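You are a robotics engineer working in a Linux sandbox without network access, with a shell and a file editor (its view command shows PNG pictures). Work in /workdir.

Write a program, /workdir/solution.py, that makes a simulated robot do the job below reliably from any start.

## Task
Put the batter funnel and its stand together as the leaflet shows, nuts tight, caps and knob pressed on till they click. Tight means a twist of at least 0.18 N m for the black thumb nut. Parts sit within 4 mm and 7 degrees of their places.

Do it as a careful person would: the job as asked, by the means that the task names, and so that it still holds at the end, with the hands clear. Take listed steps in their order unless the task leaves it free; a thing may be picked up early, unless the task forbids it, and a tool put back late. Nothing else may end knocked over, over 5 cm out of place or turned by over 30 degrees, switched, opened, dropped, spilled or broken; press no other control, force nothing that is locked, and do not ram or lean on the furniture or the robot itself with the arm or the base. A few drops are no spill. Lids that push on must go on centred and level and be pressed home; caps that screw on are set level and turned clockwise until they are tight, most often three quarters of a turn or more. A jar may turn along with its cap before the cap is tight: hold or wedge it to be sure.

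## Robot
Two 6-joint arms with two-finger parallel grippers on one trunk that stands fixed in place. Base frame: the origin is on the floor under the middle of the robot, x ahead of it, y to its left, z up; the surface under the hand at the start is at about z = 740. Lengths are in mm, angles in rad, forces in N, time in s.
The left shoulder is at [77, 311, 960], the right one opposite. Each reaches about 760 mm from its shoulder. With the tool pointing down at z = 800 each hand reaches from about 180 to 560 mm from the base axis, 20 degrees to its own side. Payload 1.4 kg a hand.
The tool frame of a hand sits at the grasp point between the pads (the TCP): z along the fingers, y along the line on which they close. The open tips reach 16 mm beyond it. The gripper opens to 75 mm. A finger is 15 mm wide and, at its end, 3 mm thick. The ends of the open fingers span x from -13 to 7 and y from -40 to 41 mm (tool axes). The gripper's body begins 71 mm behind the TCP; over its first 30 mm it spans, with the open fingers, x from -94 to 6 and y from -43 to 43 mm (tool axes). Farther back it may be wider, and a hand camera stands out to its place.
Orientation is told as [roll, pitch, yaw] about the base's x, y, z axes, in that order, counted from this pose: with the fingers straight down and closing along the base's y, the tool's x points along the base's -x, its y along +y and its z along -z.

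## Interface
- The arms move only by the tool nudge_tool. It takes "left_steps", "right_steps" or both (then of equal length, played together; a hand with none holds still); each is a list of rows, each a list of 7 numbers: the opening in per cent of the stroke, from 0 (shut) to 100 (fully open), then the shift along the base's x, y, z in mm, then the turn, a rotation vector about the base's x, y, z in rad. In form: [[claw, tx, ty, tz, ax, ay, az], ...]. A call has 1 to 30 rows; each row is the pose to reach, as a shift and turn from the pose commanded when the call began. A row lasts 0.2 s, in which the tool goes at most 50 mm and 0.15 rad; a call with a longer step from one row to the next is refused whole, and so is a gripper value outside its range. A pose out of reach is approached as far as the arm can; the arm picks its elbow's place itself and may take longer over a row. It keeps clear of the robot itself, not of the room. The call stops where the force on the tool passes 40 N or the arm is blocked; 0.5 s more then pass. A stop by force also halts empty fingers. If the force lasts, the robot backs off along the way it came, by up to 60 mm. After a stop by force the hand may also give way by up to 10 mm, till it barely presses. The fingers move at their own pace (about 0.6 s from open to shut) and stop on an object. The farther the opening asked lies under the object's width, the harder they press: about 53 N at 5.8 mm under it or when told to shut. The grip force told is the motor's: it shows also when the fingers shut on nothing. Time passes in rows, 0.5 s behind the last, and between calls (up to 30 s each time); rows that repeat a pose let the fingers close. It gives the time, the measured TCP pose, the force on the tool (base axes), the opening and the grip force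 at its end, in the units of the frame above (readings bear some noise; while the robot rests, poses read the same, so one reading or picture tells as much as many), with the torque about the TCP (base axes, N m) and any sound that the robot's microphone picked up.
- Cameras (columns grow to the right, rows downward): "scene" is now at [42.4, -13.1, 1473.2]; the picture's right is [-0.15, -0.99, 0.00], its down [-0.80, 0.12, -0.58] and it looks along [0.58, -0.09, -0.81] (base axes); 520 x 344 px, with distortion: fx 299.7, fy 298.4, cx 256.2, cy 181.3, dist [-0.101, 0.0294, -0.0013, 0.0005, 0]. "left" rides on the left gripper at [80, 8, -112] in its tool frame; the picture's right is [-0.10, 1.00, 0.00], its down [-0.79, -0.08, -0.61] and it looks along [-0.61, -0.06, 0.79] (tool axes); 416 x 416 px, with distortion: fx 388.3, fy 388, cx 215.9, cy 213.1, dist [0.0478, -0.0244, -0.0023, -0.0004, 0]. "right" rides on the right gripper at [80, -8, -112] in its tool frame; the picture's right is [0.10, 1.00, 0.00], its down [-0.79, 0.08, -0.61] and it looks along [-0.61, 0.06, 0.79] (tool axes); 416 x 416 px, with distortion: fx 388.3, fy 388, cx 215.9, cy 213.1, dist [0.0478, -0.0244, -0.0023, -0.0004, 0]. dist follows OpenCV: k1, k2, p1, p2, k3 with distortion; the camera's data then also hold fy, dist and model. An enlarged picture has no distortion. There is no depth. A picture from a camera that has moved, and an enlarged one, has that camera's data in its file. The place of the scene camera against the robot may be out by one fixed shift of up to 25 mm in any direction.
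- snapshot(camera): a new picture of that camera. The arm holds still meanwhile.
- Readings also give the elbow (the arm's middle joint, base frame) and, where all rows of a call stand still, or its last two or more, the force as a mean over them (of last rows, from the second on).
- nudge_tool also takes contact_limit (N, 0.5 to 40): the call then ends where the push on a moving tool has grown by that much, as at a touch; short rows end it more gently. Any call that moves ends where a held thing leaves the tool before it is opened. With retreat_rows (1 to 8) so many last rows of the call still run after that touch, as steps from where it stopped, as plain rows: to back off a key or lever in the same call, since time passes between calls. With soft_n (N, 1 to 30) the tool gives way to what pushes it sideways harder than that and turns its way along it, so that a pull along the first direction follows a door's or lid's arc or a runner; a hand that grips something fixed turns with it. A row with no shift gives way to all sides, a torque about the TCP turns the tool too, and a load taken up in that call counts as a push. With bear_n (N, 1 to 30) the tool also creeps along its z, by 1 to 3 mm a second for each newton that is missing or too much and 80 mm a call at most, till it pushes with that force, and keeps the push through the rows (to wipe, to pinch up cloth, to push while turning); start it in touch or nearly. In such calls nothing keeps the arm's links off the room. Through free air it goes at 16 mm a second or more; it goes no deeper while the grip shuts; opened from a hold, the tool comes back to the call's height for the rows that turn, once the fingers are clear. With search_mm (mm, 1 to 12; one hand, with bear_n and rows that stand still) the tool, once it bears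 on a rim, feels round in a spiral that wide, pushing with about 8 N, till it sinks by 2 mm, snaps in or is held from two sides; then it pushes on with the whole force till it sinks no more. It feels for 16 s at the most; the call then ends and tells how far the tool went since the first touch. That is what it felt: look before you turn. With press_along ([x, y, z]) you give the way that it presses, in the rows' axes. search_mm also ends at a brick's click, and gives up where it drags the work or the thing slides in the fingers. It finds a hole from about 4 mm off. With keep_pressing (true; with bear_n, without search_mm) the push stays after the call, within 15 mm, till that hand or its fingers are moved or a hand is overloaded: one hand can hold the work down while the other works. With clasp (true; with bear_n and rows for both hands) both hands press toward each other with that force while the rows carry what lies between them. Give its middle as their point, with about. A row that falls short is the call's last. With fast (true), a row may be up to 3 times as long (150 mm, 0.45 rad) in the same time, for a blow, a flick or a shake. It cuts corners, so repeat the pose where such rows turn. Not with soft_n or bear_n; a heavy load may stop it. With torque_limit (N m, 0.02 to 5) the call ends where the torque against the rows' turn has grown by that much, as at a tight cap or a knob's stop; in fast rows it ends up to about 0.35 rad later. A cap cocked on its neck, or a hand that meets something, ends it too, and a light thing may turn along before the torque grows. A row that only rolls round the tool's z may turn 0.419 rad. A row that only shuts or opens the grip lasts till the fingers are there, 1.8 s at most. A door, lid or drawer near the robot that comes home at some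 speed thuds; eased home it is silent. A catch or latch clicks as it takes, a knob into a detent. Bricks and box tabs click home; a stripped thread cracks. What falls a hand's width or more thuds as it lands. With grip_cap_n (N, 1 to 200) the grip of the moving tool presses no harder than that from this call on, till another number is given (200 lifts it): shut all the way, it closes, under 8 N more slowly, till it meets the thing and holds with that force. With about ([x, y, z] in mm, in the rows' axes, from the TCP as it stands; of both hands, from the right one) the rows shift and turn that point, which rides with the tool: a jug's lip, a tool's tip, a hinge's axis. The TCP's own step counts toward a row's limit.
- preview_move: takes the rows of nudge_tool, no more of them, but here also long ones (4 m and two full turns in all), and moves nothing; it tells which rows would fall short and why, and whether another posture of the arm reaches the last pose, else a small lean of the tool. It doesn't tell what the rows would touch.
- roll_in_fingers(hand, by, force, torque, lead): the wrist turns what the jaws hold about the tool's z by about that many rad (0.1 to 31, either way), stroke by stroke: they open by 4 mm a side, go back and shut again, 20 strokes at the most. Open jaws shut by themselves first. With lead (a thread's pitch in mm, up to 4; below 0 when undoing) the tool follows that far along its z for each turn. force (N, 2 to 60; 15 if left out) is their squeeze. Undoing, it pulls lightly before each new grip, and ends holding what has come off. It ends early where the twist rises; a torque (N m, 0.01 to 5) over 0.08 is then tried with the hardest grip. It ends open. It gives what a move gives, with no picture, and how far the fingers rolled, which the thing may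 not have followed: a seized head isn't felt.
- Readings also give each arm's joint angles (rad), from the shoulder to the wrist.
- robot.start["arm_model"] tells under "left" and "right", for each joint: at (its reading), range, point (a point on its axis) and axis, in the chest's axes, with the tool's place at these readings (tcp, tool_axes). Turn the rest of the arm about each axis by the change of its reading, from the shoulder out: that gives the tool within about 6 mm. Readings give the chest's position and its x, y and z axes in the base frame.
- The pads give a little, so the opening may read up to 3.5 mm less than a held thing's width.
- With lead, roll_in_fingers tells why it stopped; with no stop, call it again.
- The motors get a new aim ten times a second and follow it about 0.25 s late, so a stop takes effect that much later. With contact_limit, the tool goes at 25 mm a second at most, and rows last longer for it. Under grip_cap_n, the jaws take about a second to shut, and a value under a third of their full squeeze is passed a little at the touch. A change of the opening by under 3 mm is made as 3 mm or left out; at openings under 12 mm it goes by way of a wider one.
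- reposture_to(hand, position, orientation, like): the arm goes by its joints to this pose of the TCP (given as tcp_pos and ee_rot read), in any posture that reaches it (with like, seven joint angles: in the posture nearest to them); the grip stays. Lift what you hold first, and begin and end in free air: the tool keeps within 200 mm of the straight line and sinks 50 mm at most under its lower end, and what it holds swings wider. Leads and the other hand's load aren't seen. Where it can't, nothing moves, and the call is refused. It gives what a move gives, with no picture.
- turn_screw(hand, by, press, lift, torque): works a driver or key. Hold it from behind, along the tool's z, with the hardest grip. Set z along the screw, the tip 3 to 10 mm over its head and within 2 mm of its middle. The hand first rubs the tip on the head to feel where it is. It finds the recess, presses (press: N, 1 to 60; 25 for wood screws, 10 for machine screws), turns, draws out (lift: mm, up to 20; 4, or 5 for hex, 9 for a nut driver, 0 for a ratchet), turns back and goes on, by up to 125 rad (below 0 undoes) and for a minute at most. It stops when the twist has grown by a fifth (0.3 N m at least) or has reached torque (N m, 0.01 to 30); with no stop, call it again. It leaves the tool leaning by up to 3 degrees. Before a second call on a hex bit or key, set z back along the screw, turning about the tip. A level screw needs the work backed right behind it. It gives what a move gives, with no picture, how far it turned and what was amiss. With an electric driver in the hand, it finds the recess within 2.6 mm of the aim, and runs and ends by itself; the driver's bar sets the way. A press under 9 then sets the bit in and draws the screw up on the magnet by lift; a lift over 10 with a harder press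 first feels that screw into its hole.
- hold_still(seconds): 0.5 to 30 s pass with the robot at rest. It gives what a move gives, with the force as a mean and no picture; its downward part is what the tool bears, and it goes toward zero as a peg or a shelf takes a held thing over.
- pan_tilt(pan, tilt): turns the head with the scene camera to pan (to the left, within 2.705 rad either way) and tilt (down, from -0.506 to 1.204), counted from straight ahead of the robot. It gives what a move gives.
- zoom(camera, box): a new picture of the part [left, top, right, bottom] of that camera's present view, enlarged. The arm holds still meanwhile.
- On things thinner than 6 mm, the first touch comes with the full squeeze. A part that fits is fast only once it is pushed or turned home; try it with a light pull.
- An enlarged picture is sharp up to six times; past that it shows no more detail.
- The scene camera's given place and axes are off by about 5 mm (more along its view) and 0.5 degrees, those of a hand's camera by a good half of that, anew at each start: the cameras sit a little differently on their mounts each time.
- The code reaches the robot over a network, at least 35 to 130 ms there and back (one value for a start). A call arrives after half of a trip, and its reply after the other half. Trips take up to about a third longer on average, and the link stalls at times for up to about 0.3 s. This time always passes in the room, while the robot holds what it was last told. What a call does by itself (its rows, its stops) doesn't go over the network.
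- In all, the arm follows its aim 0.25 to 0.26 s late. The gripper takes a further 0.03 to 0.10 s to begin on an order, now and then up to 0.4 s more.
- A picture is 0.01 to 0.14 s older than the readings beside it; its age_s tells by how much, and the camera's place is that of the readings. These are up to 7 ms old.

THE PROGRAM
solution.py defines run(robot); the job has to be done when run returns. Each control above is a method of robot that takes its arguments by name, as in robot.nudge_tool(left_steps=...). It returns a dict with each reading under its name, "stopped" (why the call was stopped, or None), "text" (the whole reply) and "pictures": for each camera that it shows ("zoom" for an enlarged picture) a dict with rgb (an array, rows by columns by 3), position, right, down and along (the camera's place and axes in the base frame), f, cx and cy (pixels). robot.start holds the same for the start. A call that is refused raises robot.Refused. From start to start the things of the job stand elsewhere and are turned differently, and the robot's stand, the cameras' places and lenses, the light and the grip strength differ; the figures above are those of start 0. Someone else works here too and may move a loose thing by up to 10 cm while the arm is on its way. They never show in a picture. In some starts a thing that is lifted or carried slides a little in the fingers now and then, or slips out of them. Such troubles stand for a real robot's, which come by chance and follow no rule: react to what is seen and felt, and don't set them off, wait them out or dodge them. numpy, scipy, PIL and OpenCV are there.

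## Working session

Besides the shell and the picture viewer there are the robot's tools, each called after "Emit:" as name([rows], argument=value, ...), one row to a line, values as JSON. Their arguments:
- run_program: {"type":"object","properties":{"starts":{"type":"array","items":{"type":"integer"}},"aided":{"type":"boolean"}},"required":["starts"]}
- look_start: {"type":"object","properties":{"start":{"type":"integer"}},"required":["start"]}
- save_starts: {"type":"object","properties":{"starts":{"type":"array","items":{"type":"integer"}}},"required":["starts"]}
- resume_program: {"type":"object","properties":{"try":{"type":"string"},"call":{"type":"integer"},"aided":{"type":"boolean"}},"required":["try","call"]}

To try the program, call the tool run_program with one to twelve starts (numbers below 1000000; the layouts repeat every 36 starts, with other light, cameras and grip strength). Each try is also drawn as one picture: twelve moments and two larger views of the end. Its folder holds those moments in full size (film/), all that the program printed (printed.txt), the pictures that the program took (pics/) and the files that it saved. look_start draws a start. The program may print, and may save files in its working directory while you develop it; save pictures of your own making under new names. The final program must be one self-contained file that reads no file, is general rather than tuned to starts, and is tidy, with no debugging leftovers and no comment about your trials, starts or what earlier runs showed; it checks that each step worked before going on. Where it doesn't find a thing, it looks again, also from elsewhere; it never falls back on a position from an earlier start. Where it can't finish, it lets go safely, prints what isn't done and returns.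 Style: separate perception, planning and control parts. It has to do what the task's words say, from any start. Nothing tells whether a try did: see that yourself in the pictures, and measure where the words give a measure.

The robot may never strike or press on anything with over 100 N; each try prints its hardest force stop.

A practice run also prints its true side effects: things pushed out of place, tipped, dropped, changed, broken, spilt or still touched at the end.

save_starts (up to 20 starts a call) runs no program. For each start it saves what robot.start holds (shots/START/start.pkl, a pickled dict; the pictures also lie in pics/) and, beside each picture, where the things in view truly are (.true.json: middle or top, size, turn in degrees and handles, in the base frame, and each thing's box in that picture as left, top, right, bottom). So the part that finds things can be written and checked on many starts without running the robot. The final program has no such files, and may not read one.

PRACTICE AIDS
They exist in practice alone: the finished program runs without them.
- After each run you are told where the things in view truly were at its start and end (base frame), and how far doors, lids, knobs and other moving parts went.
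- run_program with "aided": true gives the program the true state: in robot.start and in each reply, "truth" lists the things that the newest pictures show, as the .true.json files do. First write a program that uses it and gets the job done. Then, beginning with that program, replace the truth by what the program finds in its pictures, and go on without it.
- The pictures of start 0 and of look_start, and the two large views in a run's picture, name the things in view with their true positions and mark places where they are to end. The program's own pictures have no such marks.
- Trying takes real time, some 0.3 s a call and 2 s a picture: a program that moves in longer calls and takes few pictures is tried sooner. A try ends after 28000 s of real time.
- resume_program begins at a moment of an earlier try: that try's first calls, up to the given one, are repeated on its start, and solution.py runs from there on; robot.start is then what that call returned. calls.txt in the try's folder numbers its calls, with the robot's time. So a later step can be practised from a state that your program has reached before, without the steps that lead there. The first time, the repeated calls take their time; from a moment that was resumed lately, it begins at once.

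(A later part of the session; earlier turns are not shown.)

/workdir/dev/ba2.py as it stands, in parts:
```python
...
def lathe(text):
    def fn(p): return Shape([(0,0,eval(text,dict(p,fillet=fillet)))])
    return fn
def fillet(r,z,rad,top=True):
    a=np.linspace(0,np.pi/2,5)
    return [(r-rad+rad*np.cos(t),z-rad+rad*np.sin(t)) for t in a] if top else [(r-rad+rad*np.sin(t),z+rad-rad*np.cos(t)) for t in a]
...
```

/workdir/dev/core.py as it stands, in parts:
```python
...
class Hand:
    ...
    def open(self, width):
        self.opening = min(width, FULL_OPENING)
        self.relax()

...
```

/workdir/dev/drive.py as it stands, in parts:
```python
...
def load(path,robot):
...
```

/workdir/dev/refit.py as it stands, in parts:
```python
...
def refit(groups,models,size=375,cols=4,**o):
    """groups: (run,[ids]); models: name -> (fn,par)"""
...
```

```bash
cd /workdir; cat src/e_matching.py; cat dev/off.py dev/ed.py
```

```text
# ======================================================================================
# Perception: fitting the edges of known shapes to a picture
# ======================================================================================


class Lens:
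    """How a camera, in the place where it is believed to be, maps the world to pixels."""

    def __init__(self, data, camera):
        self.camera, self.T = camera, camera.T
        self.size = np.array(np.shape(data["rgb"])[1::-1])
        self.f = np.array([data["f"], data.get("fy", data["f"])])
        self.centre = np.array([data["cx"], data["cy"]])
        self.dist = np.array(data.get("dist", np.zeros(5)), float)

    def depth(self, X):
        return (np.asarray(X, float) - self.T[:3, 3]) @ self.T[:3, 2]

    def project(self, X):
        P = (np.asarray(X, float) - self.T[:3, 3]) @ self.T[:3, :3]
        x, y = np.moveaxis(P[..., :2] / np.maximum(P[..., 2:], 1.0), -1, 0)
        if self.dist.any():
            k1, k2, p1, p2, k3 = self.dist
            r = np.minimum(x * x + y * y, 2.0)
            gain = 1 + r * (k1 + r * (k2 + r * k3))
            x, y = (x * gain + 2 * p1 * x * y + p2 * (r + 2 * x * x), y * gain + p1 * (r + 2 * y * y) + 2 * p2 * x * y)
        return np.stack([x, y], -1) * self.f + self.centre

    def inside(self, X, border=3):
        u = self.project(X)
        return (self.depth(X) > 20) & (u > border).all(-1) & (u < self.size - 1 - border).all(-1)

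    def rays(self, u):
        lens = np.array([[self.f[0], 0, self.centre[0]], [0, self.f[1], self.centre[1]], [0, 0, 1]])
        flat = cv2.undistortPoints(np.asarray(u, float).reshape(-1, 1, 2), lens, self.dist)[:, 0]
        return unit(np.c_[flat, np.ones(len(flat))] @ self.T[:3, :3].T)

    def scale_at(self, point):
        """Pixels for each mm at a point."""
        return self.f[0] / max(self.depth(point), 50)

    def on_level(self, u, z):
        rays = self.rays(u)
        return self.T[:3, 3] + rays * ((z - self.T[2, 3]) / rays[:, 2])[:, None]


class Picture(Lens):
    def __init__(self, data, camera):
        super().__init__(data, camera)
        self.rgb = np.asarray(data["rgb"])
        self.tones = (np.sqrt(self.rgb / np.float32(np.percentile(self.rgb, 98) + 20)) * 200).astype(np.float32)
        self.smooth = cv2.GaussianBlur(self.tones, (0, 0), 0.8)
        self._maps = {}

    def edge_maps(self, shrink):
        """How much each pixel of the shrunk picture looks like an edge, for eight directions of its normal."""
        if shrink not in self._maps:
            small = cv2.resize(self.smooth, None, fx=1 / shrink, fy=1 / shrink, interpolation=cv2.INTER_AREA)
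            gx, gy = cv2.Sobel(small, cv2.CV_32F, 1, 0) / 8, cv2.Sobel(small, cv2.CV_32F, 0, 1) / 8
            xx, xy, yy = (gx * gx).sum(2), (gx * gy).sum(2), (gy * gy).sum(2)
            maps = []
            for a in np.arange(8, dtype=np.float32) * np.float32(np.pi / 8):
                across = np.maximum(np.cos(a) ** 2 * xx + np.sin(2 * a) * xy + np.sin(a) ** 2 * yy, 0)
                edge = np.maximum(np.sqrt(across) - 1.5 * np.sqrt(np.maximum(xx + yy - across, 0)), 0)
                maps.append(cv2.GaussianBlur(edge / (edge + 6), (0, 0), 0.9))
            self._maps[shrink] = np.array(maps)
        return self._maps[shrink]

    def nearest_edges(self, u, normals, reach):
        """The offset of the likeliest edge along each normal, and a weight that is zero where there is none."""
        offsets = np.arange(-reach - 1.5, reach + 1.6, 0.5)
        profile = 0
        for aside in (-1.3, 0.0, 1.3):
            line = (u + aside * normals[:, ::-1] * [-1, 1])[:, None] + offsets[:, None] * normals[:, None]
            profile = profile + cv2.remap(self.smooth, line.astype(np.float32), None, cv2.INTER_CUBIC,
                                          borderMode=cv2.BORDER_REPLICATE) / 3
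        slope = np.linalg.norm(profile[:, 4:] - profile[:, :-4], axis=2) / 2
        before, here, after = slope[:, :-2], slope[:, 1:-1], slope[:, 2:]
        offsets = offsets[3:-3]
        strength = np.where((here >= before) & (here > after) & (here > 1.5), here / (here + 6), 0)
        pick = np.arange(len(u)), (strength * np.exp(-0.5 * (offsets / (0.6 * reach)) ** 2)).argmax(1)
        fine = 0.25 * (before - after)[pick] / np.minimum((before - 2 * here + after)[pick], -1e-6)
        return offsets[pick[1]] + np.clip(fine, -0.5, 0.5), strength[pick]


def unhidden(X, eye, bodies):
    """Which of the world points X are hidden from the eye by none of the bodies."""
    seen = np.ones(len(X), bool)
    if len(X):
        low, high = np.minimum(X.min(0), eye), np.maximum(X.max(0), eye)
        for body in bodies:
            corners = apply(body.T, body.shape.corners)
            if (corners.max(0) > low).all() and (corners.min(0) < high).all():
                back = inverse(body.T)
                seen[seen] = ~body.shape.blocks(apply(back, X[seen]), apply(back, eye))
    return seen


def visible_edges(picture, body, others, spacing):
    """Samples (rows of Shape.edges) of the body's edges that the picture should show."""
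    T, eye = body.T, picture.T[:3, 3]
    own_eye = apply(inverse(T), eye)
    rows = body.shape.edges(own_eye, spacing * np.linalg.norm(own_eye - body.shape.middle) / picture.f[0])
    rows = rows[picture.inside(apply(T, rows[:, :3]))]
    blockers = [body] + [b for b in others if b is not body]
    return rows[unhidden(apply(T, rows[:, :3] + 0.25 * rows[:, 6:9]), eye, blockers)]


def edge_geometry(picture, T, rows):
    """Where the samples lie in the picture, their outward normals there, and their motion for a twist of the body."""
    X = apply(T, rows[:, :3])
    u = picture.project(X)
    by_shift = np.stack([(picture.project(X + 0.01 * axis) - u) / 0.01 for axis in T[:3, :3].T], -1)
    tangent = unit(np.einsum("nij,nj->ni", by_shift, rows[:, 3:6]))
    normals = tangent[:, ::-1] * [-1, 1]
    normals *= np.where(np.einsum("ni,nij,nj->n", normals, by_shift, rows[:, 6:9]) < 0, -1, 1)[:, None]
    return u, normals, np.concatenate([by_shift, np.cross(rows[:, None, :3], by_shift)], 2)


def directions(normals):
    """Which of a picture's edge maps suits each normal."""
    return np.rint(np.arctan2(normals[:, 1], normals[:, 0]) / (np.pi / 8)).astype(int) % 8


def search_offset(picture, u, normals, motion):
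    """Among the errors x ~ N(0, 1) that move the samples u by motion @ x, the one that suits the picture best."""
    _, size, axes = np.linalg.svd(motion.reshape(-1, motion.shape[2]) / np.sqrt(len(u)), full_matrices=False)
    axes, size = axes[size > 0.7], size[size > 0.7]
    if len(size) == 0:
        return np.zeros(motion.shape[2])
    keep = np.linspace(0, len(u) - 1, min(len(u), 240)).astype(int)
    u, flat = u[keep], (motion[keep] @ axes.T).reshape(-1, len(size)).T
    direction, rng = directions(normals[keep]), np.random.default_rng(0)
    shrink = int(np.clip(2 ** np.round(np.log2(size[0] / 5)), 1, 8))
    x = 1.3 * rng.standard_normal((int(np.clip(60 * np.prod(1 + size[:3] / (2 * shrink)), 300, 5000)), len(size)))
    x[0] = 0
    for shrink in [s for s in (8, 8, 4, 4, 2, 2, 1, 1, 1) if s <= shrink]:
        maps = picture.edge_maps(shrink)
        where = np.rint((u + (x @ flat).reshape(len(x), -1, 2) + 0.5) / shrink - 0.5).astype(int)
        score = maps[direction, np.clip(where[..., 1], 0, maps.shape[1] - 1),
                     np.clip(where[..., 0], 0, maps.shape[2] - 1)].mean(1)
        best = x[np.argsort(-score * np.exp(-0.012 * (x * x).sum(1)))[:40]]
        jitter = np.minimum(0.7 * shrink / size, 0.5) * rng.standard_normal((600, len(size)))
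        x = np.vstack([best, np.repeat(best, 15, 0) + jitter])
    return best[0] @ axes


def edge_hits(offsets, strength, scale):
    return (np.abs(offsets) < 0.9 + 0.12 * scale) * np.minimum(strength / 0.33, 1)


@dataclass
class Match:
    """A fit of bodies to a picture: the share of their edges that was found, the length of those that should show,
    and what the fit would do to the belief.
    """

    score: float = 0.0
    length: float = 0.0
    surprise: float = 0.0
    belief: Belief = None
    change: np.ndarray = None
    shrinkage: np.ndarray = None
    hits: dict = field(default_factory=dict)

    def score_of(self, body):
        hits = self.hits.get(body, ())
        return np.mean(hits) if len(hits) >= 12 else 0.0

    def accept(self, least=0.45):
        good = self.score >= least and sum(map(len, self.hits.values())) >= 12
        if good:
            self.belief.restore(self.belief.save(), self.change)
            self.belief.P -= (self.shrinkage + self.shrinkage.T) / 2
        return good


def shape_doubt(picture, body, rows):
    """The covariance of the twist that small errors of a shape can feign: mostly a shift along the line of sight."""
    sight = rows[:, :3].mean(0) - apply(inverse(body.T), picture.T[:3, 3])
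    extent = rows[:, :3].std(0).max() + 1
    along = np.r_[sight * 0.12 / extent, 0, 0, 0]
    A = adjoint(pose(p=rows[:, :3].mean(0)))
    return A @ spread(0.07, 0.0003 + 0.06 / extent) @ A.T + np.outer(along, along)


def edge_information(G, offsets, weights, outline, scale, doubt):
    """The normal equations of one body's edges, allowing for outlines that seem a little too wide or narrow."""
    J = np.c_[G, outline]
    H, b = J.T @ (J * weights[:, None]), J.T @ (weights * offsets)
    own = H[6, 6] + 1 / (0.3 ** 2 + (0.06 * scale) ** 2)
    H, b = H[:6, :6] - np.outer(H[:6, 6], H[6, :6]) / own, b[:6] - H[:6, 6] * b[6] / own
    damping = np.linalg.inv(np.eye(6) + H @ doubt)
    return damping @ H, damping @ b


def match(picture, bodies, others=()):
    """Fit the bodies' edges to the picture, within what the belief allows. The belief stays as it is."""
    belief, camera = picture.camera.belief, picture.camera
    picture.T, saved = camera.T, belief.save()
    blockers = list(bodies) + [b for b in others if b not in bodies]
    seen = [(b, visible_edges(picture, b, blockers, 6)) for b in bodies]
    seen = [(b, rows) for b, rows in seen if len(rows) >= 4]
    if not seen:
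        return Match()
    bodies = [b for b, _ in seen]
    Z = np.vstack([b.relative_to(camera) for b in bodies])
    units = np.tile([1, 1, 1, 100, 100, 100], len(bodies))
    variance, axes = np.linalg.eigh(Z @ belief.P @ Z.T * np.outer(units, units))
    axes, sigma = axes[:, variance > 1e-6], np.sqrt(variance[variance > 1e-6])
    twists = (axes * sigma / units[:, None]).reshape(len(bodies), 6, -1)
    gain = belief.P @ Z.T @ (units[:, None] * axes / sigma)

    parts = [edge_geometry(picture, b.T, rows) for b, rows in seen]
    x = search_offset(picture, np.vstack([p[0] for p in parts]), np.vstack([p[1] for p in parts]),
                      np.vstack([p[2] @ B for p, B in zip(parts, twists)]))
    for turn, reach in enumerate((5, 4, 3, 2.5, 2.5)):
        belief.restore(saved, gain @ x)
        picture.T = camera.T
        if turn in (0, 2):
            samples = [visible_edges(picture, b, blockers, 4) for b in bodies]
        found = []
        for body, rows, B in zip(bodies, samples, twists):
            if len(rows):
                u, normals, motion = edge_geometry(picture, body.T, rows)
                scale = picture.scale_at(apply(body.T, body.shape.middle))
                found.append((np.einsum("ni,nij->nj", normals, motion), *picture.nearest_edges(u, normals, reach),
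                              rows[:, 9], scale, shape_doubt(picture, body, rows), B, body))
        start = x
        for _ in range(3):
            H, b = np.eye(len(x)), np.zeros(len(x))
            for G, offsets, strength, outline, scale, doubt, B, _ in found:
                weights = 2 * strength / (1 + ((offsets - G @ B @ (x - start)) / (0.25 * reach)) ** 2)
                A, pull = edge_information(G, offsets, weights, outline, scale, doubt)
                H += B.T @ A @ B
                b += B.T @ (pull + A @ B @ start)
            x = np.linalg.solve(H, b)
    belief.restore(saved)
    picture.T = camera.T
    if not found:
        return Match()
    hits = {body: edge_hits(offsets - G @ B @ (x - start), strength, scale)
            for G, offsets, strength, _, scale, _, B, body in found}
    every = np.concatenate(list(hits.values()))
    return Match(every.mean(), 4 * len(every) / scale, float(np.sqrt(x @ x)), belief, gain @ x,
                 gain @ (np.eye(len(x)) - np.linalg.inv(H)) @ gain.T, hits)
from drive import *
import drive as D
class Dummy:
    Refused=Exception
def off(path):
    return load(glob.glob('/workdir/runs/'+path)[0],Dummy())
def sub(f,a,b,n=1):
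    import glob
    f=glob.glob('/workdir/src/'+f+'*')[0]; s=open(f).read(); assert s.count(a)>=1,(f,a); assert n==0 or s.count(a)==n,(s.count(a),a); open(f,'w').write(s.replace(a,b))
def cut(f,start,end,new):
    import glob
    f=glob.glob('/workdir/src/'+f+'*')[0]; s=open(f).read(); a=s.index(start); b=s.index(end,a) if end else len(s); open(f,'w').write(s[:a]+new+s[b:])
```

```bash
cd /workdir; cat > dev/t24.py <<'E'
from refit import *
cup=(lathe("[(0,0),(r0-c,0),(r0,c),(r,h),(ri,h),(rb,b),(0,b)]"),dict(r0=27.,c=.5,r=27.5,h=22.,ri=25.1,rb=25.,b=2.4))
refit([('034_start0',[107,108]),('034_start4',[89,90]),('034_start8',[156,157]),('034_start16',[145,146]),('034_start0',[105]),('034_start4',[87]),('034_start8',[154]),('034_start16',[143])],{'drip cup':cup},size=330,cols=4)
E
cd dev; timeout 500 python3 t24.py 2>&1 | tail -15; grep -n "def tile" -A8 tools.py; cat ba2.py | head -70
```

```text
   {'r0': 26.89, 'c': 0.28, 'r': 27.35, 'h': 21.09, 'ri': 24.82, 'rb': 24.8, 'b': 2.27} [ -2.7   2.4 799.6]
   {} [ -0.4   0.1 766. ]
   {} [ -2.4  -0.4 766. ]
   {} [ -0.   -0.3 766. ]
   {} [ -0.2  -0.3 765.9]
12:def tile(ims,cols,f='/workdir/pics/a.png',scale=1):
13-    h=max(i.shape[0] for i in ims);w=max(i.shape[1] for i in ims)
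14-    M=np.zeros((h*((len(ims)+cols-1)//cols),w*cols,3),np.uint8)
15-    for k,i in enumerate(ims): M[k//cols*h:k//cols*h+i.shape[0],k%cols*w:k%cols*w+i.shape[1]]=i
16-    if scale!=1: M=cv2.resize(M,None,fx=scale,fy=scale,interpolation=cv2.INTER_AREA if scale<1 else cv2.INTER_CUBIC)
17-    save_img(f,M)
18-class Fixed:
19-    def __init__(s,T,shape=None): s.T=T; s.shape=shape
20-def freeze(pic):
from tools import *
class PB:
    def __init__(s,fn,par,T,sig=(2,0.0),free=None):
        s.fn=fn; s.par=par; s.T=T; s.sig=np.sqrt(np.diag(spread(*sig))); s.free=list(par) if free is None else free; s.shape=fn(par)
def ba(views,reaches=(10,8,6,4,3,3,2,2),par_sig=1.0,px=3,cam_sig=(0.7,.002),coarse=True,extra=()):
    """views: (pic, bodies)"""
    bodies=[]
    for v in views:
        for b in v[1]:
            if b not in bodies: bodies.append(b)
    N=6*len(views); idx={}
    for b in bodies:
        idx[id(b)]=N;N+=6
        for k in b.free:
            if (id(b.par),k) not in idx: idx[id(b.par),k]=N;N+=1
    cs=np.sqrt(np.diag(spread(*cam_sig))); total=np.zeros(N)
    piv=[p.T@pose(p=[0,0,140]) for p,_ in views]
    if coarse:
        for i,(pic,bs) in enumerate(views):
            parts=[]
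            for b in bs:
                E=visible_edges(pic,b,bs,5)
                if len(E)<3: continue
                u,n,m=edge_geometry(pic,b.T,E); parts.append((u,n,-m@adjoint(inverse(b.T)@piv[i])*cs*1.6))
            x=search_offset(pic,*[np.vstack([p[k] for p in parts]) for k in range(3)])*1.6
            pic.T=piv[i]@small_pose(x*cs)@inverse(piv[i])@pic.T; total[6*i:6*i+6]+=x
    for reach in reaches:
        rows=[]; alt={id(b):[b.fn({**b.par,k:b.par[k]+1e-3}) for k in b.free] for b in bodies}
        for i,(pic,bs) in enumerate(views):
            for b in bs:
                E=visible_edges(pic,b,list(bs)+list(extra),px)
                if len(E)<3: continue
                u,n,m=edge_geometry(pic,b.T,E); G=np.einsum('ni,nij->nj',n,m)
                r=reach*(1 if pic.f[0]>1000 else .6); r=max(1.5,round(r*2)/2)
                off,w=pic.nearest_edges(u,n,r)
                cols=[*range(6*i,6*i+6),*range(idx[id(b)],idx[id(b)]+6)]; J=[-G@adjoint(inverse(b.T)@piv[i])*cs,G*b.sig]
                e=apply(inverse(b.T),pic.T[:3,3]); step=px*np.linalg.norm(e-b.shape.middle)/pic.f[0]
                from scipy.spatial import cKDTree
                for k,sh in zip(b.free,alt[id(b)]):
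                    E2=sh.edges(e,step); dd,j=cKDTree(np.c_[E2[:,:3],E2[:,6:9]]).query(np.c_[E[:,:3],E[:,6:9]])
                    d=(E2[j,:3]-E[:,:3])/1e-3; d[np.abs(d).max(1)>60]=0
                    cols.append(idx[id(b.par),k]); J.append((d*G[:,:3]).sum(1)[:,None]*par_sig)
                rows.append((np.array(cols),np.hstack(J),off,w*.3,r/4))
        x=np.zeros(N)
        for _ in range(5):
            H=np.eye(N);r=-total.copy()
            for c,J,off,w,s in rows:
                ww=w/(1+((off-J@x[c])/s)**2); H[np.ix_(c,c)]+=J.T@(J*ww[:,None]); r[c]+=J.T@(ww*off)
            x=np.linalg.solve(H,r)
        total+=x
        for i,(pic,bs) in enumerate(views): pic.T=piv[i]@small_pose(x[6*i:6*i+6]*cs)@inverse(piv[i])@pic.T
        done=set()
        for b in bodies:
            b.T=b.T@small_pose(b.sig*x[idx[id(b)]:idx[id(b)]+6])
            for k in b.free:
                if (id(b.par),k) not in done: b.par[k]+=par_sig*x[idx[id(b.par),k]]; done.add((id(b.par),k))
        for b in bodies: b.shape=b.fn(b.par)
    seen=set()
    for b in bodies:
        if id(b.par) not in seen: print('  ',{k:round(float(v),2) for k,v in b.par.items()},b.T[:3,3])
        seen.add(id(b.par))
def lathe(text):
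    def fn(p): return Shape([(0,0,eval(text,dict(p,fillet=fillet)))])
    return fn
def fillet(r,z,rad,top=True):
    a=np.linspace(0,np.pi/2,5)
    return [(r-rad+rad*np.cos(t),z-rad+rad*np.sin(t)) for t in a] if top else [(r-rad+rad*np.sin(t),z+rad-rad*np.cos(t)) for t in a]
def show(views,f='../pics/a.png',cols=5,size=360):
    ims=[]
    for p,bs in views:
```

```bash
cd /workdir; python3 - <<'E'
import json,glob
t=json.load(open(glob.glob('shots/0/pics/*scene*.true.json')[0]))
for k in (t if isinstance(t,list) else t.get('things',t)):
    print({a:b for a,b in k.items() if a not in('box',)})
E
```

```text
{'name': 'stand leg', 'centre': [560.0, 355.0, 828.0], 'size': [12.0, 12.0, 152.0], 'yaw': -90.0, 'tilt': 0, 'foot_top_z': [752.0, 904.0]}
{'name': 'stand leg', 'centre': [560.0, 297.0, 828.0], 'size': [12.0, 12.0, 152.0], 'yaw': -90.0, 'tilt': 0, 'foot_top_z': [752.0, 904.0]}
{'name': 'stand leg', 'centre': [560.0, 239.0, 828.0], 'size': [12.0, 12.0, 152.0], 'yaw': -90.0, 'tilt': 0, 'foot_top_z': [752.0, 904.0]}
{'name': 'drip cup', 'centre': [490.0, 120.0, 763.0], 'size': [55.0, 55.0, 22.0], 'yaw': -157.0, 'tilt': 0, 'foot_top_z': [752.0, 774.0]}
{'name': 'narrow nozzle', 'centre': [533.0, -229.0, 763.0], 'size': [22.0, 22.0, 23.0], 'yaw': 108.0, 'tilt': 0, 'foot_top_z': [752.0, 775.0]}
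{'name': 'wide nozzle', 'centre': [362.0, -195.0, 763.0], 'size': [22.0, 22.0, 23.0], 'yaw': 40.0, 'tilt': 0, 'foot_top_z': [752.0, 775.0]}
{'name': 'carrier ring', 'centre': [413.0, 280.0, 785.0], 'size': [175.0, 158.0, 47.0], 'yaw': -90.0, 'tilt': 0, 'foot_top_z': [762.0, 809.0]}
{'name': 'steel batter funnel', 'centre': [503.0, -379.0, 815.0], 'size': [173.0, 110.0, 126.0], 'yaw': 81.0, 'tilt': 0, 'foot_top_z': [752.0, 878.0]}
{'name': 'valve rod', 'centre': [550.0, -185.0, 832.0], 'size': [21.0, 21.0, 161.0], 'yaw': -90.0, 'tilt': 0, 'foot_top_z': [752.0, 913.0]}
{'name': 'valve spring', 'centre': [472.0, -229.0, 765.0], 'size': [14.0, 14.0, 26.0], 'yaw': -170.0, 'tilt': 0, 'foot_top_z': [752.0, 778.0]}
{'name': 'valve bridge', 'centre': [390.0, -340.0, 765.0], 'size': [177.0, 26.0, 26.0], 'yaw': -90.0, 'tilt': 0, 'foot_top_z': [752.0, 778.0]}
{'name': 'leg cap', 'centre': [613.0, 283.0, 747.0], 'size': [18.0, 18.0, 14.0], 'yaw': -24.0, 'tilt': 0, 'foot_top_z': [740.0, 754.0]}
{'name': 'leg cap', 'centre': [278.0, -149.0, 759.0], 'size': [18.0, 18.0, 14.0], 'yaw': 98.0, 'tilt': 0, 'foot_top_z': [752.0, 766.0]}
{'name': 'leg cap', 'centre': [330.0, 128.0, 759.0], 'size': [18.0, 18.0, 14.0], 'yaw': -122.0, 'tilt': 0, 'foot_top_z': [752.0, 766.0]}
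{'name': 'black thumb nut', 'centre': [320.0, -300.0, 759.0], 'size': [26.0, 26.0, 14.0], 'yaw': -90.0, 'tilt': 0, 'foot_top_z': [752.0, 766.0]}
{'name': 'black thumb nut', 'centre': [323.0, -413.0, 759.0], 'size': [26.0, 26.0, 14.0], 'yaw': -42.0, 'tilt': 0, 'foot_top_z': [752.0, 766.0]}
```

View /workdir/pics/a.png

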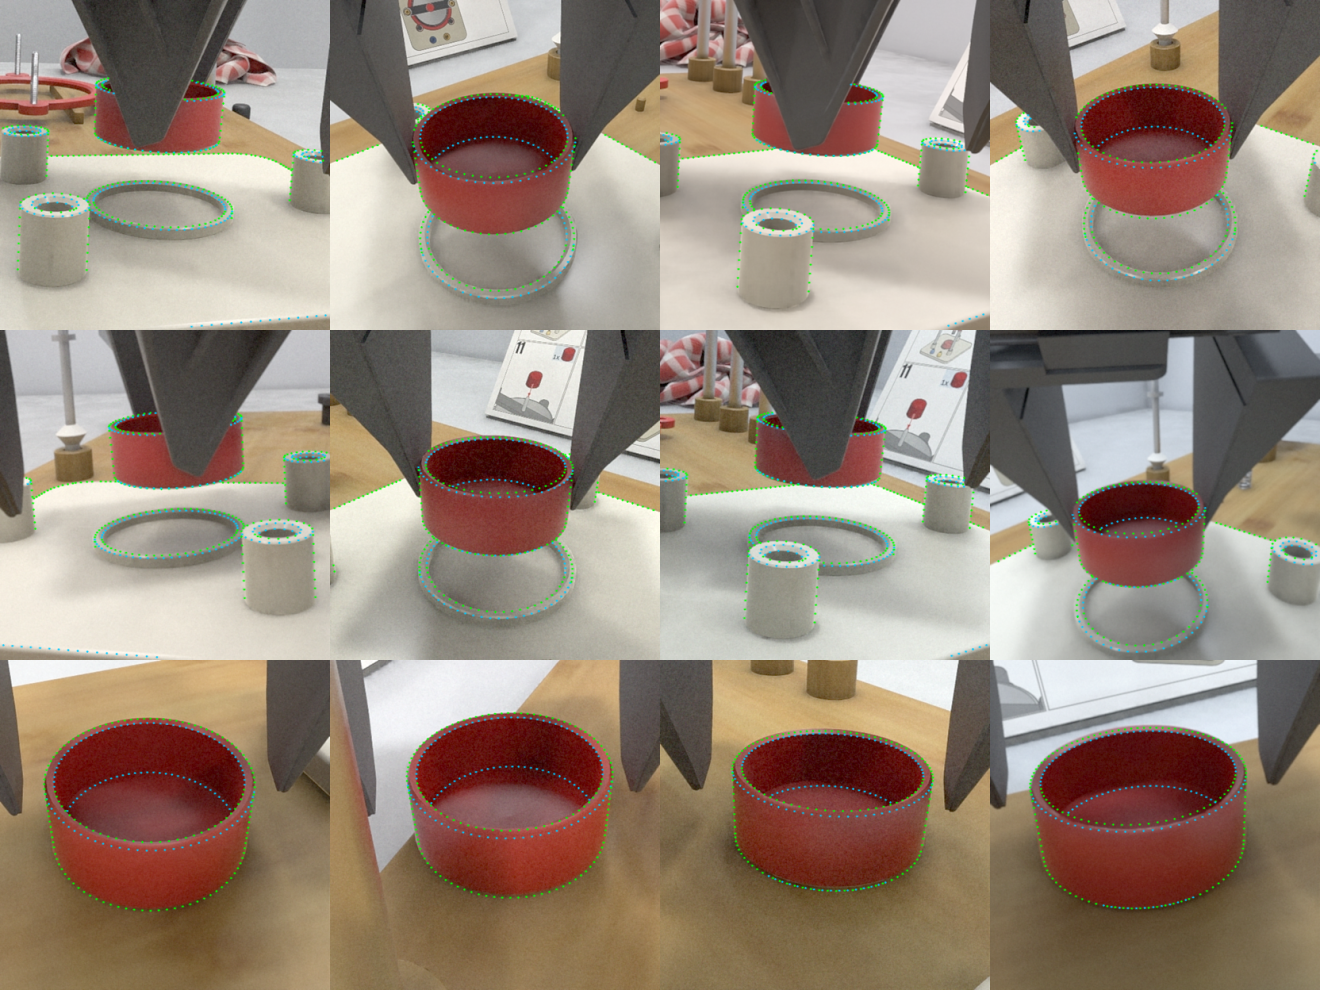

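```bash
cd /workdir; cat > dev/t24.py <<'E'
from refit import *
cup=(lathe("[(0,0),*fillet(r0,0,c,False),*fillet(r,h,f),*[(ri+f2-f2*np.cos(t),h-f2+f2*np.sin(t)) for t in np.linspace(np.pi/2,0,5)],(rb,b),(0,b)]"),dict(r0=27.4,c=1.5,r=27.5,h=22.,f=1.,f2=.9,ri=24.8,rb=24.8,b=2.4))
refit([('034_start0',[107,108]),('034_start4',[89,90]),('034_start8',[156,157]),('034_start16',[145,146]),('034_start0',[105]),('034_start4',[87]),('034_start8',[154]),('034_start16',[143])],{'drip cup':cup},size=660,cols=4)
im=cv2.imread('/workdir/pics/a.png')
cv2.imwrite('/workdir/pics/a.png',np.vstack([np.hstack([im[100:560,120:560],im[130:590,780:1220],im[100:560,1420:1860]]),np.hstack([im[1400:1860,80:520],im[1400:1860,790:1230],im[1400:1860,1440:1880]])]))
E
cd dev; timeout 500 python3 t24.py 2>&1 | tail -15; grep -n "class Shape" -A135 ../src/a_geometry.py | head -170
```

```text
Traceback (most recent call last):
  File "/workdir/dev/t24.py", line 3, in <module>
    refit([('034_start0',[107,108]),('034_start4',[89,90]),('034_start8',[156,157]),('034_start16',[145,146]),('034_start0',[105]),('034_start4',[87]),('034_start8',[154]),('034_start16',[143])],{'drip cup':cup},size=660,cols=4)
    ~~~~~^^^^^^^^^^^^^^^^^^^^^^^^^^^^^^^^^^^^^^^^^^^^^^^^^^^^^^^^^^^^^^^^^^^^^^^^^^^^^^^^^^^^^^^^^^^^^^^^^^^^^^^^^^^^^^^^^^^^^^^^^^^^^^^^^^^^^^^^^^^^^^^^^^^^^^^^^^^^^^^^^^^^^^^^^^^^^^^^^^^^^^^^^^^^^^^^^^^^^^^^^^^^^^^^^^^^^^^^^^^
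  File "/workdir/dev/refit.py", line 17, in refit
    bs=[PB(*models[n],T.copy(),(1.5,.03)) if n in models else PB(lambda p,n=n:shape_of(n),{},T.copy(),(.7,.004)) for n,T in bodies]
        ~~^^^^^^^^^^^^^^^^^^^^^^^^^^^^^^^
  File "/workdir/dev/ba2.py", line 4, in __init__
    s.fn=fn; s.par=par; s.T=T; s.sig=np.sqrt(np.diag(spread(*sig))); s.free=list(par) if free is None else free; s.shape=fn(par)
                                                                                                                         ~~^^^^^
  File "/workdir/dev/ba2.py", line 63, in fn
    def fn(p): return Shape([(0,0,eval(text,dict(p,fillet=fillet)))])
                                  ~~~~^^^^^^^^^^^^^^^^^^^^^^^^^^^^
  File "<string>", line 1, in <module>
NameError: name 'np' is not defined
120:class Shape:
121-    """A solid made of lathed pieces and convex hulls.
122-
123-    A lathed piece is (x, y, profile): the profile's (radius, z) points run with the material on their left.
124-    """
125-
126-    CREASE = 0.75
127-
128-    def __init__(self, lathes=(), hulls=()):
129-        self.lathes = [(x, y, np.array(p, float)) for x, y, p in lathes]
130-        self.faces = np.array([[x, y, *p[i], *p[i + 1]] for x, y, p in self.lathes
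131-                               for i in range(len(p) - 1)]).reshape(-1, 6)
132-        self.planes, ridges, corners = [], [], []
133-        for points in hulls:
134-            hull = ConvexHull(np.array(points, float))
135-            self.planes.append(np.unique(hull.equations.round(4), axis=0))
136-            corners.append(hull.points)
137-            for i, near in enumerate(hull.neighbors):
138-                for k, j in enumerate(near):
139-                    na, nb = hull.equations[i, :3], hull.equations[j, :3]
140-                    if i < j and na @ nb < 0.9999:
141-                        ridges.append(np.r_[hull.points[np.delete(hull.simplices[i], k)].ravel(), na, nb])
142-        self.ridges = np.array(ridges).reshape(-1, 12)
143-        for x, y, p in self.lathes:
144-            r = p[:, 0].max()
145-            corners.append(box(x - r, x + r, y - r, y + r, p[:, 1].min(), p[:, 1].max()))
146-        corners = np.vstack(corners)
147-        self.low, self.high = corners.min(0), corners.max(0)
148-        self.middle = (self.low + self.high) / 2
149-        self.corners = np.array(list(itertools.product(*zip(self.low, self.high))))
150-
151-    @cached_property
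152-    def skin(self):
153-        """Points on the surface, about 7 mm apart."""
154-        points = [np.linspace(r[:3], r[3:6], int(np.linalg.norm(r[3:6] - r[:3]) / 7) + 2) for r in self.ridges]
155-        for x, y, r0, z0, r1, z1 in self.faces:
156-            for r, z in np.linspace((r0, z0), (r1, z1), int(np.hypot(r1 - r0, z1 - z0) / 9) + 1, endpoint=False):
157-                a = np.linspace(0, 2 * np.pi, 4 * int(r / 4 + 1.5), endpoint=False)
158-                points.append(np.c_[x + r * np.cos(a), y + r * np.sin(a), z + 0 * a])
159-        return np.unique(np.vstack(points).round(2), axis=0)
160-
161-    def meets(self, X, Y):
162-        """At which share of their length the lines from X to Y first meet the shape; infinite where they don't."""
163-        X, D = np.broadcast_arrays(X, np.where(np.abs(Y - X) < 1e-9, 1e-9, Y - X))
164-        t0, t1 = (self.low - X) / D, (self.high - X) / D
165-        near = np.maximum(np.minimum(t0, t1).max(1), 0) <= np.minimum(np.maximum(t0, t1).min(1), 1)
166-        shares = np.full(len(X), np.inf)
167-        if near.any():
168-            shares[near] = self._first_cuts(X[near], D[near])
169-        return shares
170-
171-    def blocks(self, X, Y):
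172-        return np.isfinite(self.meets(X, Y))
173-
174-    def _first_cuts(self, X, D):
175-        cx, cy, r0, z0, r1, z1 = self.faces.T
176-        px, py, pz = X[:, :1] - cx, X[:, 1:2] - cy, X[:, 2:] - z0
177-        dx, dy, dz = D[:, :1], D[:, 1:2], D[:, 2:]
178-        height = np.where(np.abs(z1 - z0) < 1e-3, 1e-3, z1 - z0)
179-        slope = (r1 - r0) / height
180-        r = r0 + slope * pz
181-        a = dx * dx + dy * dy - (slope * dz) ** 2
182-        b = px * dx + py * dy - r * slope * dz
183-        square = b * b - a * (px * px + py * py - r * r)
184-        first = np.full(len(X), np.inf)
185-        for sign in (-1, 1):
186-            t = (sign * np.sqrt(np.maximum(square, 0)) - b) / np.where(np.abs(a) < 1e-9, 1e-9, a)
187-            along = (pz + t * dz) / height
188-            cut = (square > 0) & (t > 0) & (t < 1) & (along >= 0) & (along <= 1)
189-            first = np.minimum(first, np.where(cut, t, np.inf).min(1, initial=np.inf))
190-        for planes in self.planes:
191-            rate = D @ planes[:, :3].T
192-            t = -(X @ planes[:, :3].T + planes[:, 3]) / np.where(np.abs(rate) < 1e-9, 1e-9, rate)
193-            enter, leave = np.where(rate <= -1e-9, t, 0).max(1, initial=0), np.where(rate > -1e-9, t, 1).min(1, initial=1)
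194-            first = np.minimum(first, np.where(enter < leave, enter, np.inf))
195-        return first
196-
197-    def normals(self, X):
198-        return unit(np.stack([self.distance(X + 0.2 * axis) - self.distance(X - 0.2 * axis) for axis in np.eye(3)], 1))
199-
200-    def distance(self, X):
201-        """How far the points X lie outside the shape."""
202-        best = np.full(len(X), np.inf)
203-        for x, y, p in self.lathes:
204-            q = np.c_[np.hypot(X[:, 0] - x, X[:, 1] - y), X[:, 2]][:, None] - p
205-            edge = np.roll(p, -1, 0) - p
206-            t = np.clip((q * edge).sum(2) / np.maximum((edge * edge).sum(1), 1e-9), 0, 1)
207-            gap = np.linalg.norm(q - t[..., None] * edge, axis=2).min(1)
208-            spans = (q[..., 1] > 0) != (q[..., 1] > edge[:, 1])
209-            right = (edge[:, 0] * q[..., 1] - edge[:, 1] * q[..., 0]) * np.sign(edge[:, 1]) > 0
210-            best = np.minimum(best, np.where((spans & right).sum(1) % 2, -gap, gap))
211-        for planes in self.planes:
212-            best = np.minimum(best, (X @ planes[:, :3].T + planes[:, 3]).max(1))
213-        return best
214-
215-    def edges(self, eye, step):
216-        """The outlines and creases that face the eye, as rows of point, tangent, outward normal, is-outline."""
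217-        rows = []
218-
219-        def add(X, tangent, na, nb, sharp):
220-            fa, fb = ((eye - X) * na).sum(1) > 0, ((eye - X) * nb).sum(1) > 0
221-            rows.append(np.c_[X, tangent, unit(na + nb), fa != fb][(fa != fb) | (fa & fb & sharp)])
222-
223-        for x, y, p in self.lathes:
224-            d = unit(np.diff(p, axis=0))
225-            nr, nz = d[:, 1], -d[:, 0]
226-            for i in range(0 if np.allclose(p[0], p[-1]) else 1, len(p) - 1):
227-                if p[i, 0] > 0:
228-                    count = int(max(10, 2 * np.pi * p[i, 0] / step))
229-                    a = (np.arange(count) + 0.5) * 2 * np.pi / count
230-                    out = np.c_[np.cos(a), np.sin(a), 0 * a]
231-                    add([x, y, p[i, 1]] + p[i, 0] * out, np.cross(EZ, out), nr[i - 1] * out + nz[i - 1] * EZ,
232-                        nr[i] * out + nz[i] * EZ, d[i - 1] @ d[i] < self.CREASE)
233-            ex, ey = eye[0] - x, eye[1] - y
234-            for i in np.flatnonzero(nr > 0.05):
235-                c = (nr[i] * p[i, 0] - nz[i] * (eye[2] - p[i, 1])) / (nr[i] * np.hypot(ex, ey) + 1e-9)
236-                count = int(np.linalg.norm(p[i + 1] - p[i]) / step + 0.7)
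237-                if abs(c) < 1 and count:
238-                    rz = p[i] + np.outer((np.arange(count) + 0.5) / count, p[i + 1] - p[i])
239-                    for a in np.arctan2(ey, ex) + np.array([1, -1]) * np.arccos(c):
240-                        out = np.array([np.cos(a), np.sin(a), 0])
241-                        rest = np.r_[d[i, 0] * out + d[i, 1] * EZ, nr[i] * out + nz[i] * EZ, 1]
242-                        rows.append(np.c_[[x, y, 0] + rz[:, :1] * out + rz[:, 1:] * EZ, np.tile(rest, (count, 1))])
243-        if len(self.ridges):
244-            start, run = self.ridges[:, :3], self.ridges[:, 3:6] - self.ridges[:, :3]
245-            length = np.linalg.norm(run, axis=1)
246-            at = np.arange(step / 2, length.sum(), step)
247-            k = np.searchsorted(np.cumsum(length), at)
248-            share = 1 - (np.cumsum(length)[k] - at) / length[k]
249-            na, nb = self.ridges[k, 6:9], self.ridges[k, 9:]
250-            add(start[k] + share[:, None] * run[k], unit(run[k]), na, nb, (na * nb).sum(1) < self.CREASE)
251-        return np.vstack(rows)
```

View /workdir/pics/a.png

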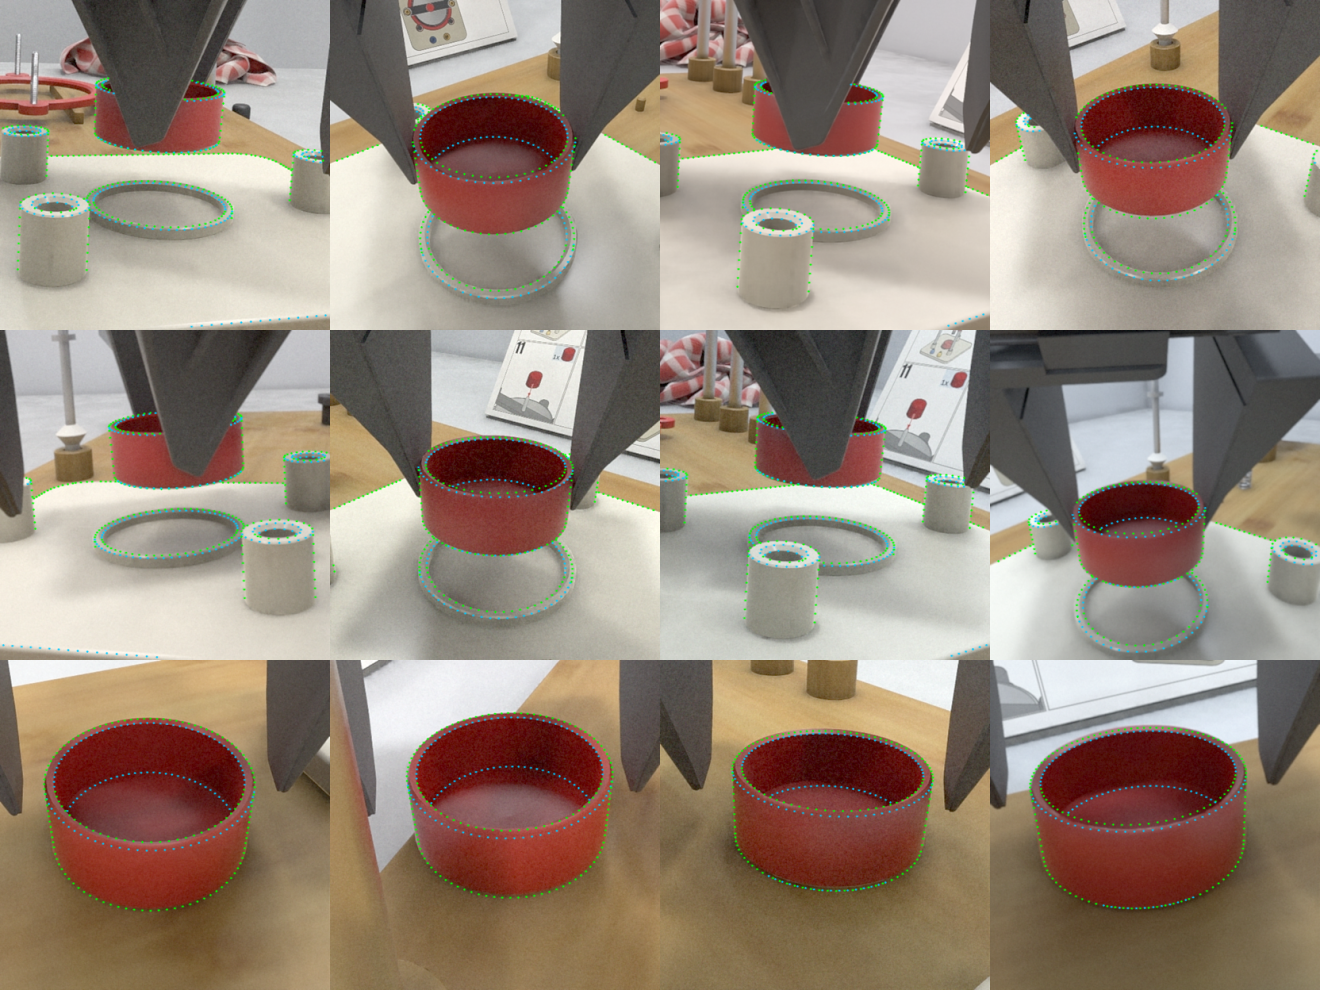

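```bash
cd /workdir/dev; sed -i 's/dict(p,fillet=fillet)/dict(p,fillet=fillet,np=np)/' ba2.py; timeout 500 python3 t24.py 2>&1 | tail -6
```

```text
   {'r0': 27.49, 'c': 3.02, 'r': 27.34, 'h': 22.01, 'f': 0.75, 'f2': 1.26, 'ri': 24.8, 'rb': 24.53, 'b': 2.25} [ -2.3   2.1 798.8]
   {} [ -0.5   0.2 766.1]
   {} [ -2.3  -0.3 766. ]
   {} [ -0.1  -0.7 766.1]
   {} [ -0.2  -0.1 766. ]
```

View /workdir/pics/a.png

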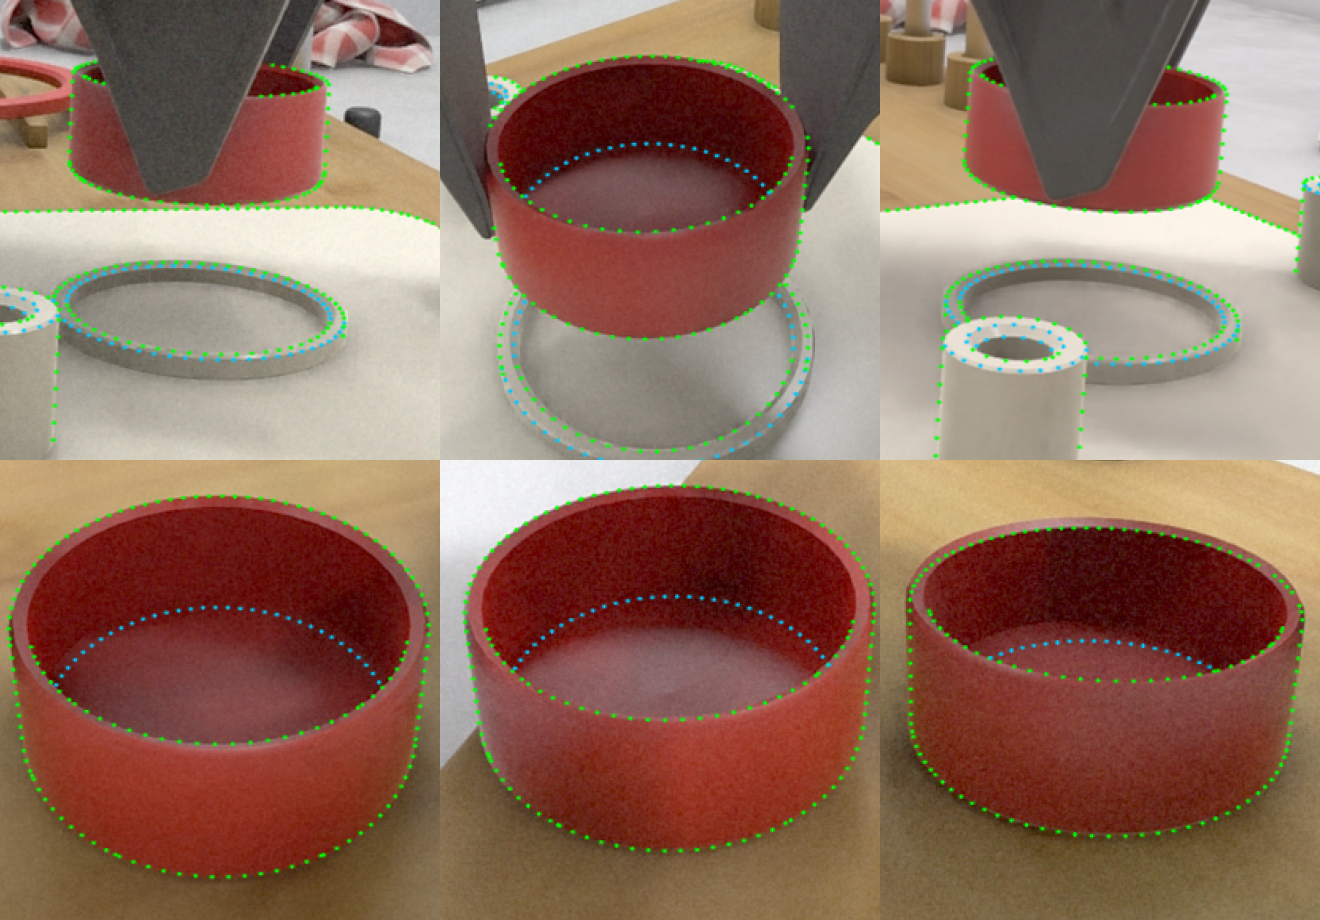

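```bash
cd /workdir; cat > dev/t24.py <<'E'
from refit import *
cup=(lathe("[(0,0),*fillet(r,0,c,False),*fillet(r,h,f),(ri,h),*fillet(ri,2.4,2.,False)[::-1],(0,2.4)]"),dict(c=3.,r=27.45,h=22.,f=.9,ri=25.1))
refit([('034_start0',[107,108]),('034_start4',[89,90]),('034_start8',[156,157]),('034_start16',[145,146]),('034_start0',[105]),('034_start4',[87]),('034_start8',[154]),('034_start16',[143])],{'drip cup':cup},size=440,cols=4)
im=cv2.imread('/workdir/pics/a.png')
A=np.vstack([im[60:400,:1320],im[900:1260,:1320]])
cv2.imwrite('/workdir/pics/b.png',A)
E
cd dev; timeout 500 python3 t24.py 2>&1 | tail -6; grep -E "look 2(3[5-9]|4[0-9])|ident 2(3[0-9]|4[0-9])" ../runs/034_start6/log.txt | cut -c1-150
```

```text
   {'c': 3.02, 'r': 27.3, 'h': 21.52, 'f': -0.14, 'ri': 24.91} [ -2.5   2.3 798.7]
   {} [ -0.4   0.2 766.1]
   {} [ -2.4  -0.4 766. ]
   {} [ -0.1  -0.5 766.1]
   {} [ -0.2  -0.3 766. ]
[522 516s] look 235 head 0.97 s0.1 bridge:0.97/278/0.0
[524 520s] ident 236 l cap OK [-195.8  236.7  747. ] [cap 7 e0.88 c0.85 g4.75 m3000] [cap 180 e0.83 c0.86 g5.17 m2956]
[531 527s] look 237 l 0.89 s1.4 cap:0.89/206/0.9
[539 534s] look 238 l 0.89 s1.7 cap:0.89/106/0.2
[542 539s] look 239 l 0.87 s1.3 cap:0.97/75/0.3 carrier ring:0.86/445/1.1
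[543 539s] look 240 r 0.89 s1.9 cap:0.70/63/1.3 carrier ring:0.90/676/0.5
[545 541s] look 241 l 0.84 s3.2 cap:0.83/76/0.0 carrier ring:0.84/404/2.3
[546 541s] look 242 r 0.87 s2.5 cap:0.73/61/0.9 carrier ring:0.89/671/0.7
[554 547s] look 243 l 0.84 s0.9 cap:0.82/77/0.0 carrier ring:0.84/422/0.5
[555 547s] look 244 r 0.92 s2.9 cap:0.82/60/1.6 carrier ring:0.93/674/0.6
[565 556s] look 245 l 0.92 s2.8 cap:0.78/80/0.2 carrier ring:0.94/689/1.5
[566 556s] look 246 r 0.87 s1.9 cap:0.87/67/0.6 carrier ring:0.87/674/0.1
[577 565s] look 247 l 0.89 s2.6 cap:0.73/83/0.5 carrier ring:0.91/640/1.7
[578 565s] look 248 r 0.90 s1.9 cap:0.67/68/0.7 carrier ring:0.93/699/0.6
[585 572s] look 249 l 0.90 s2.1 cap:0.74/82/0.1 carrier ring:0.92/661/1.3
```

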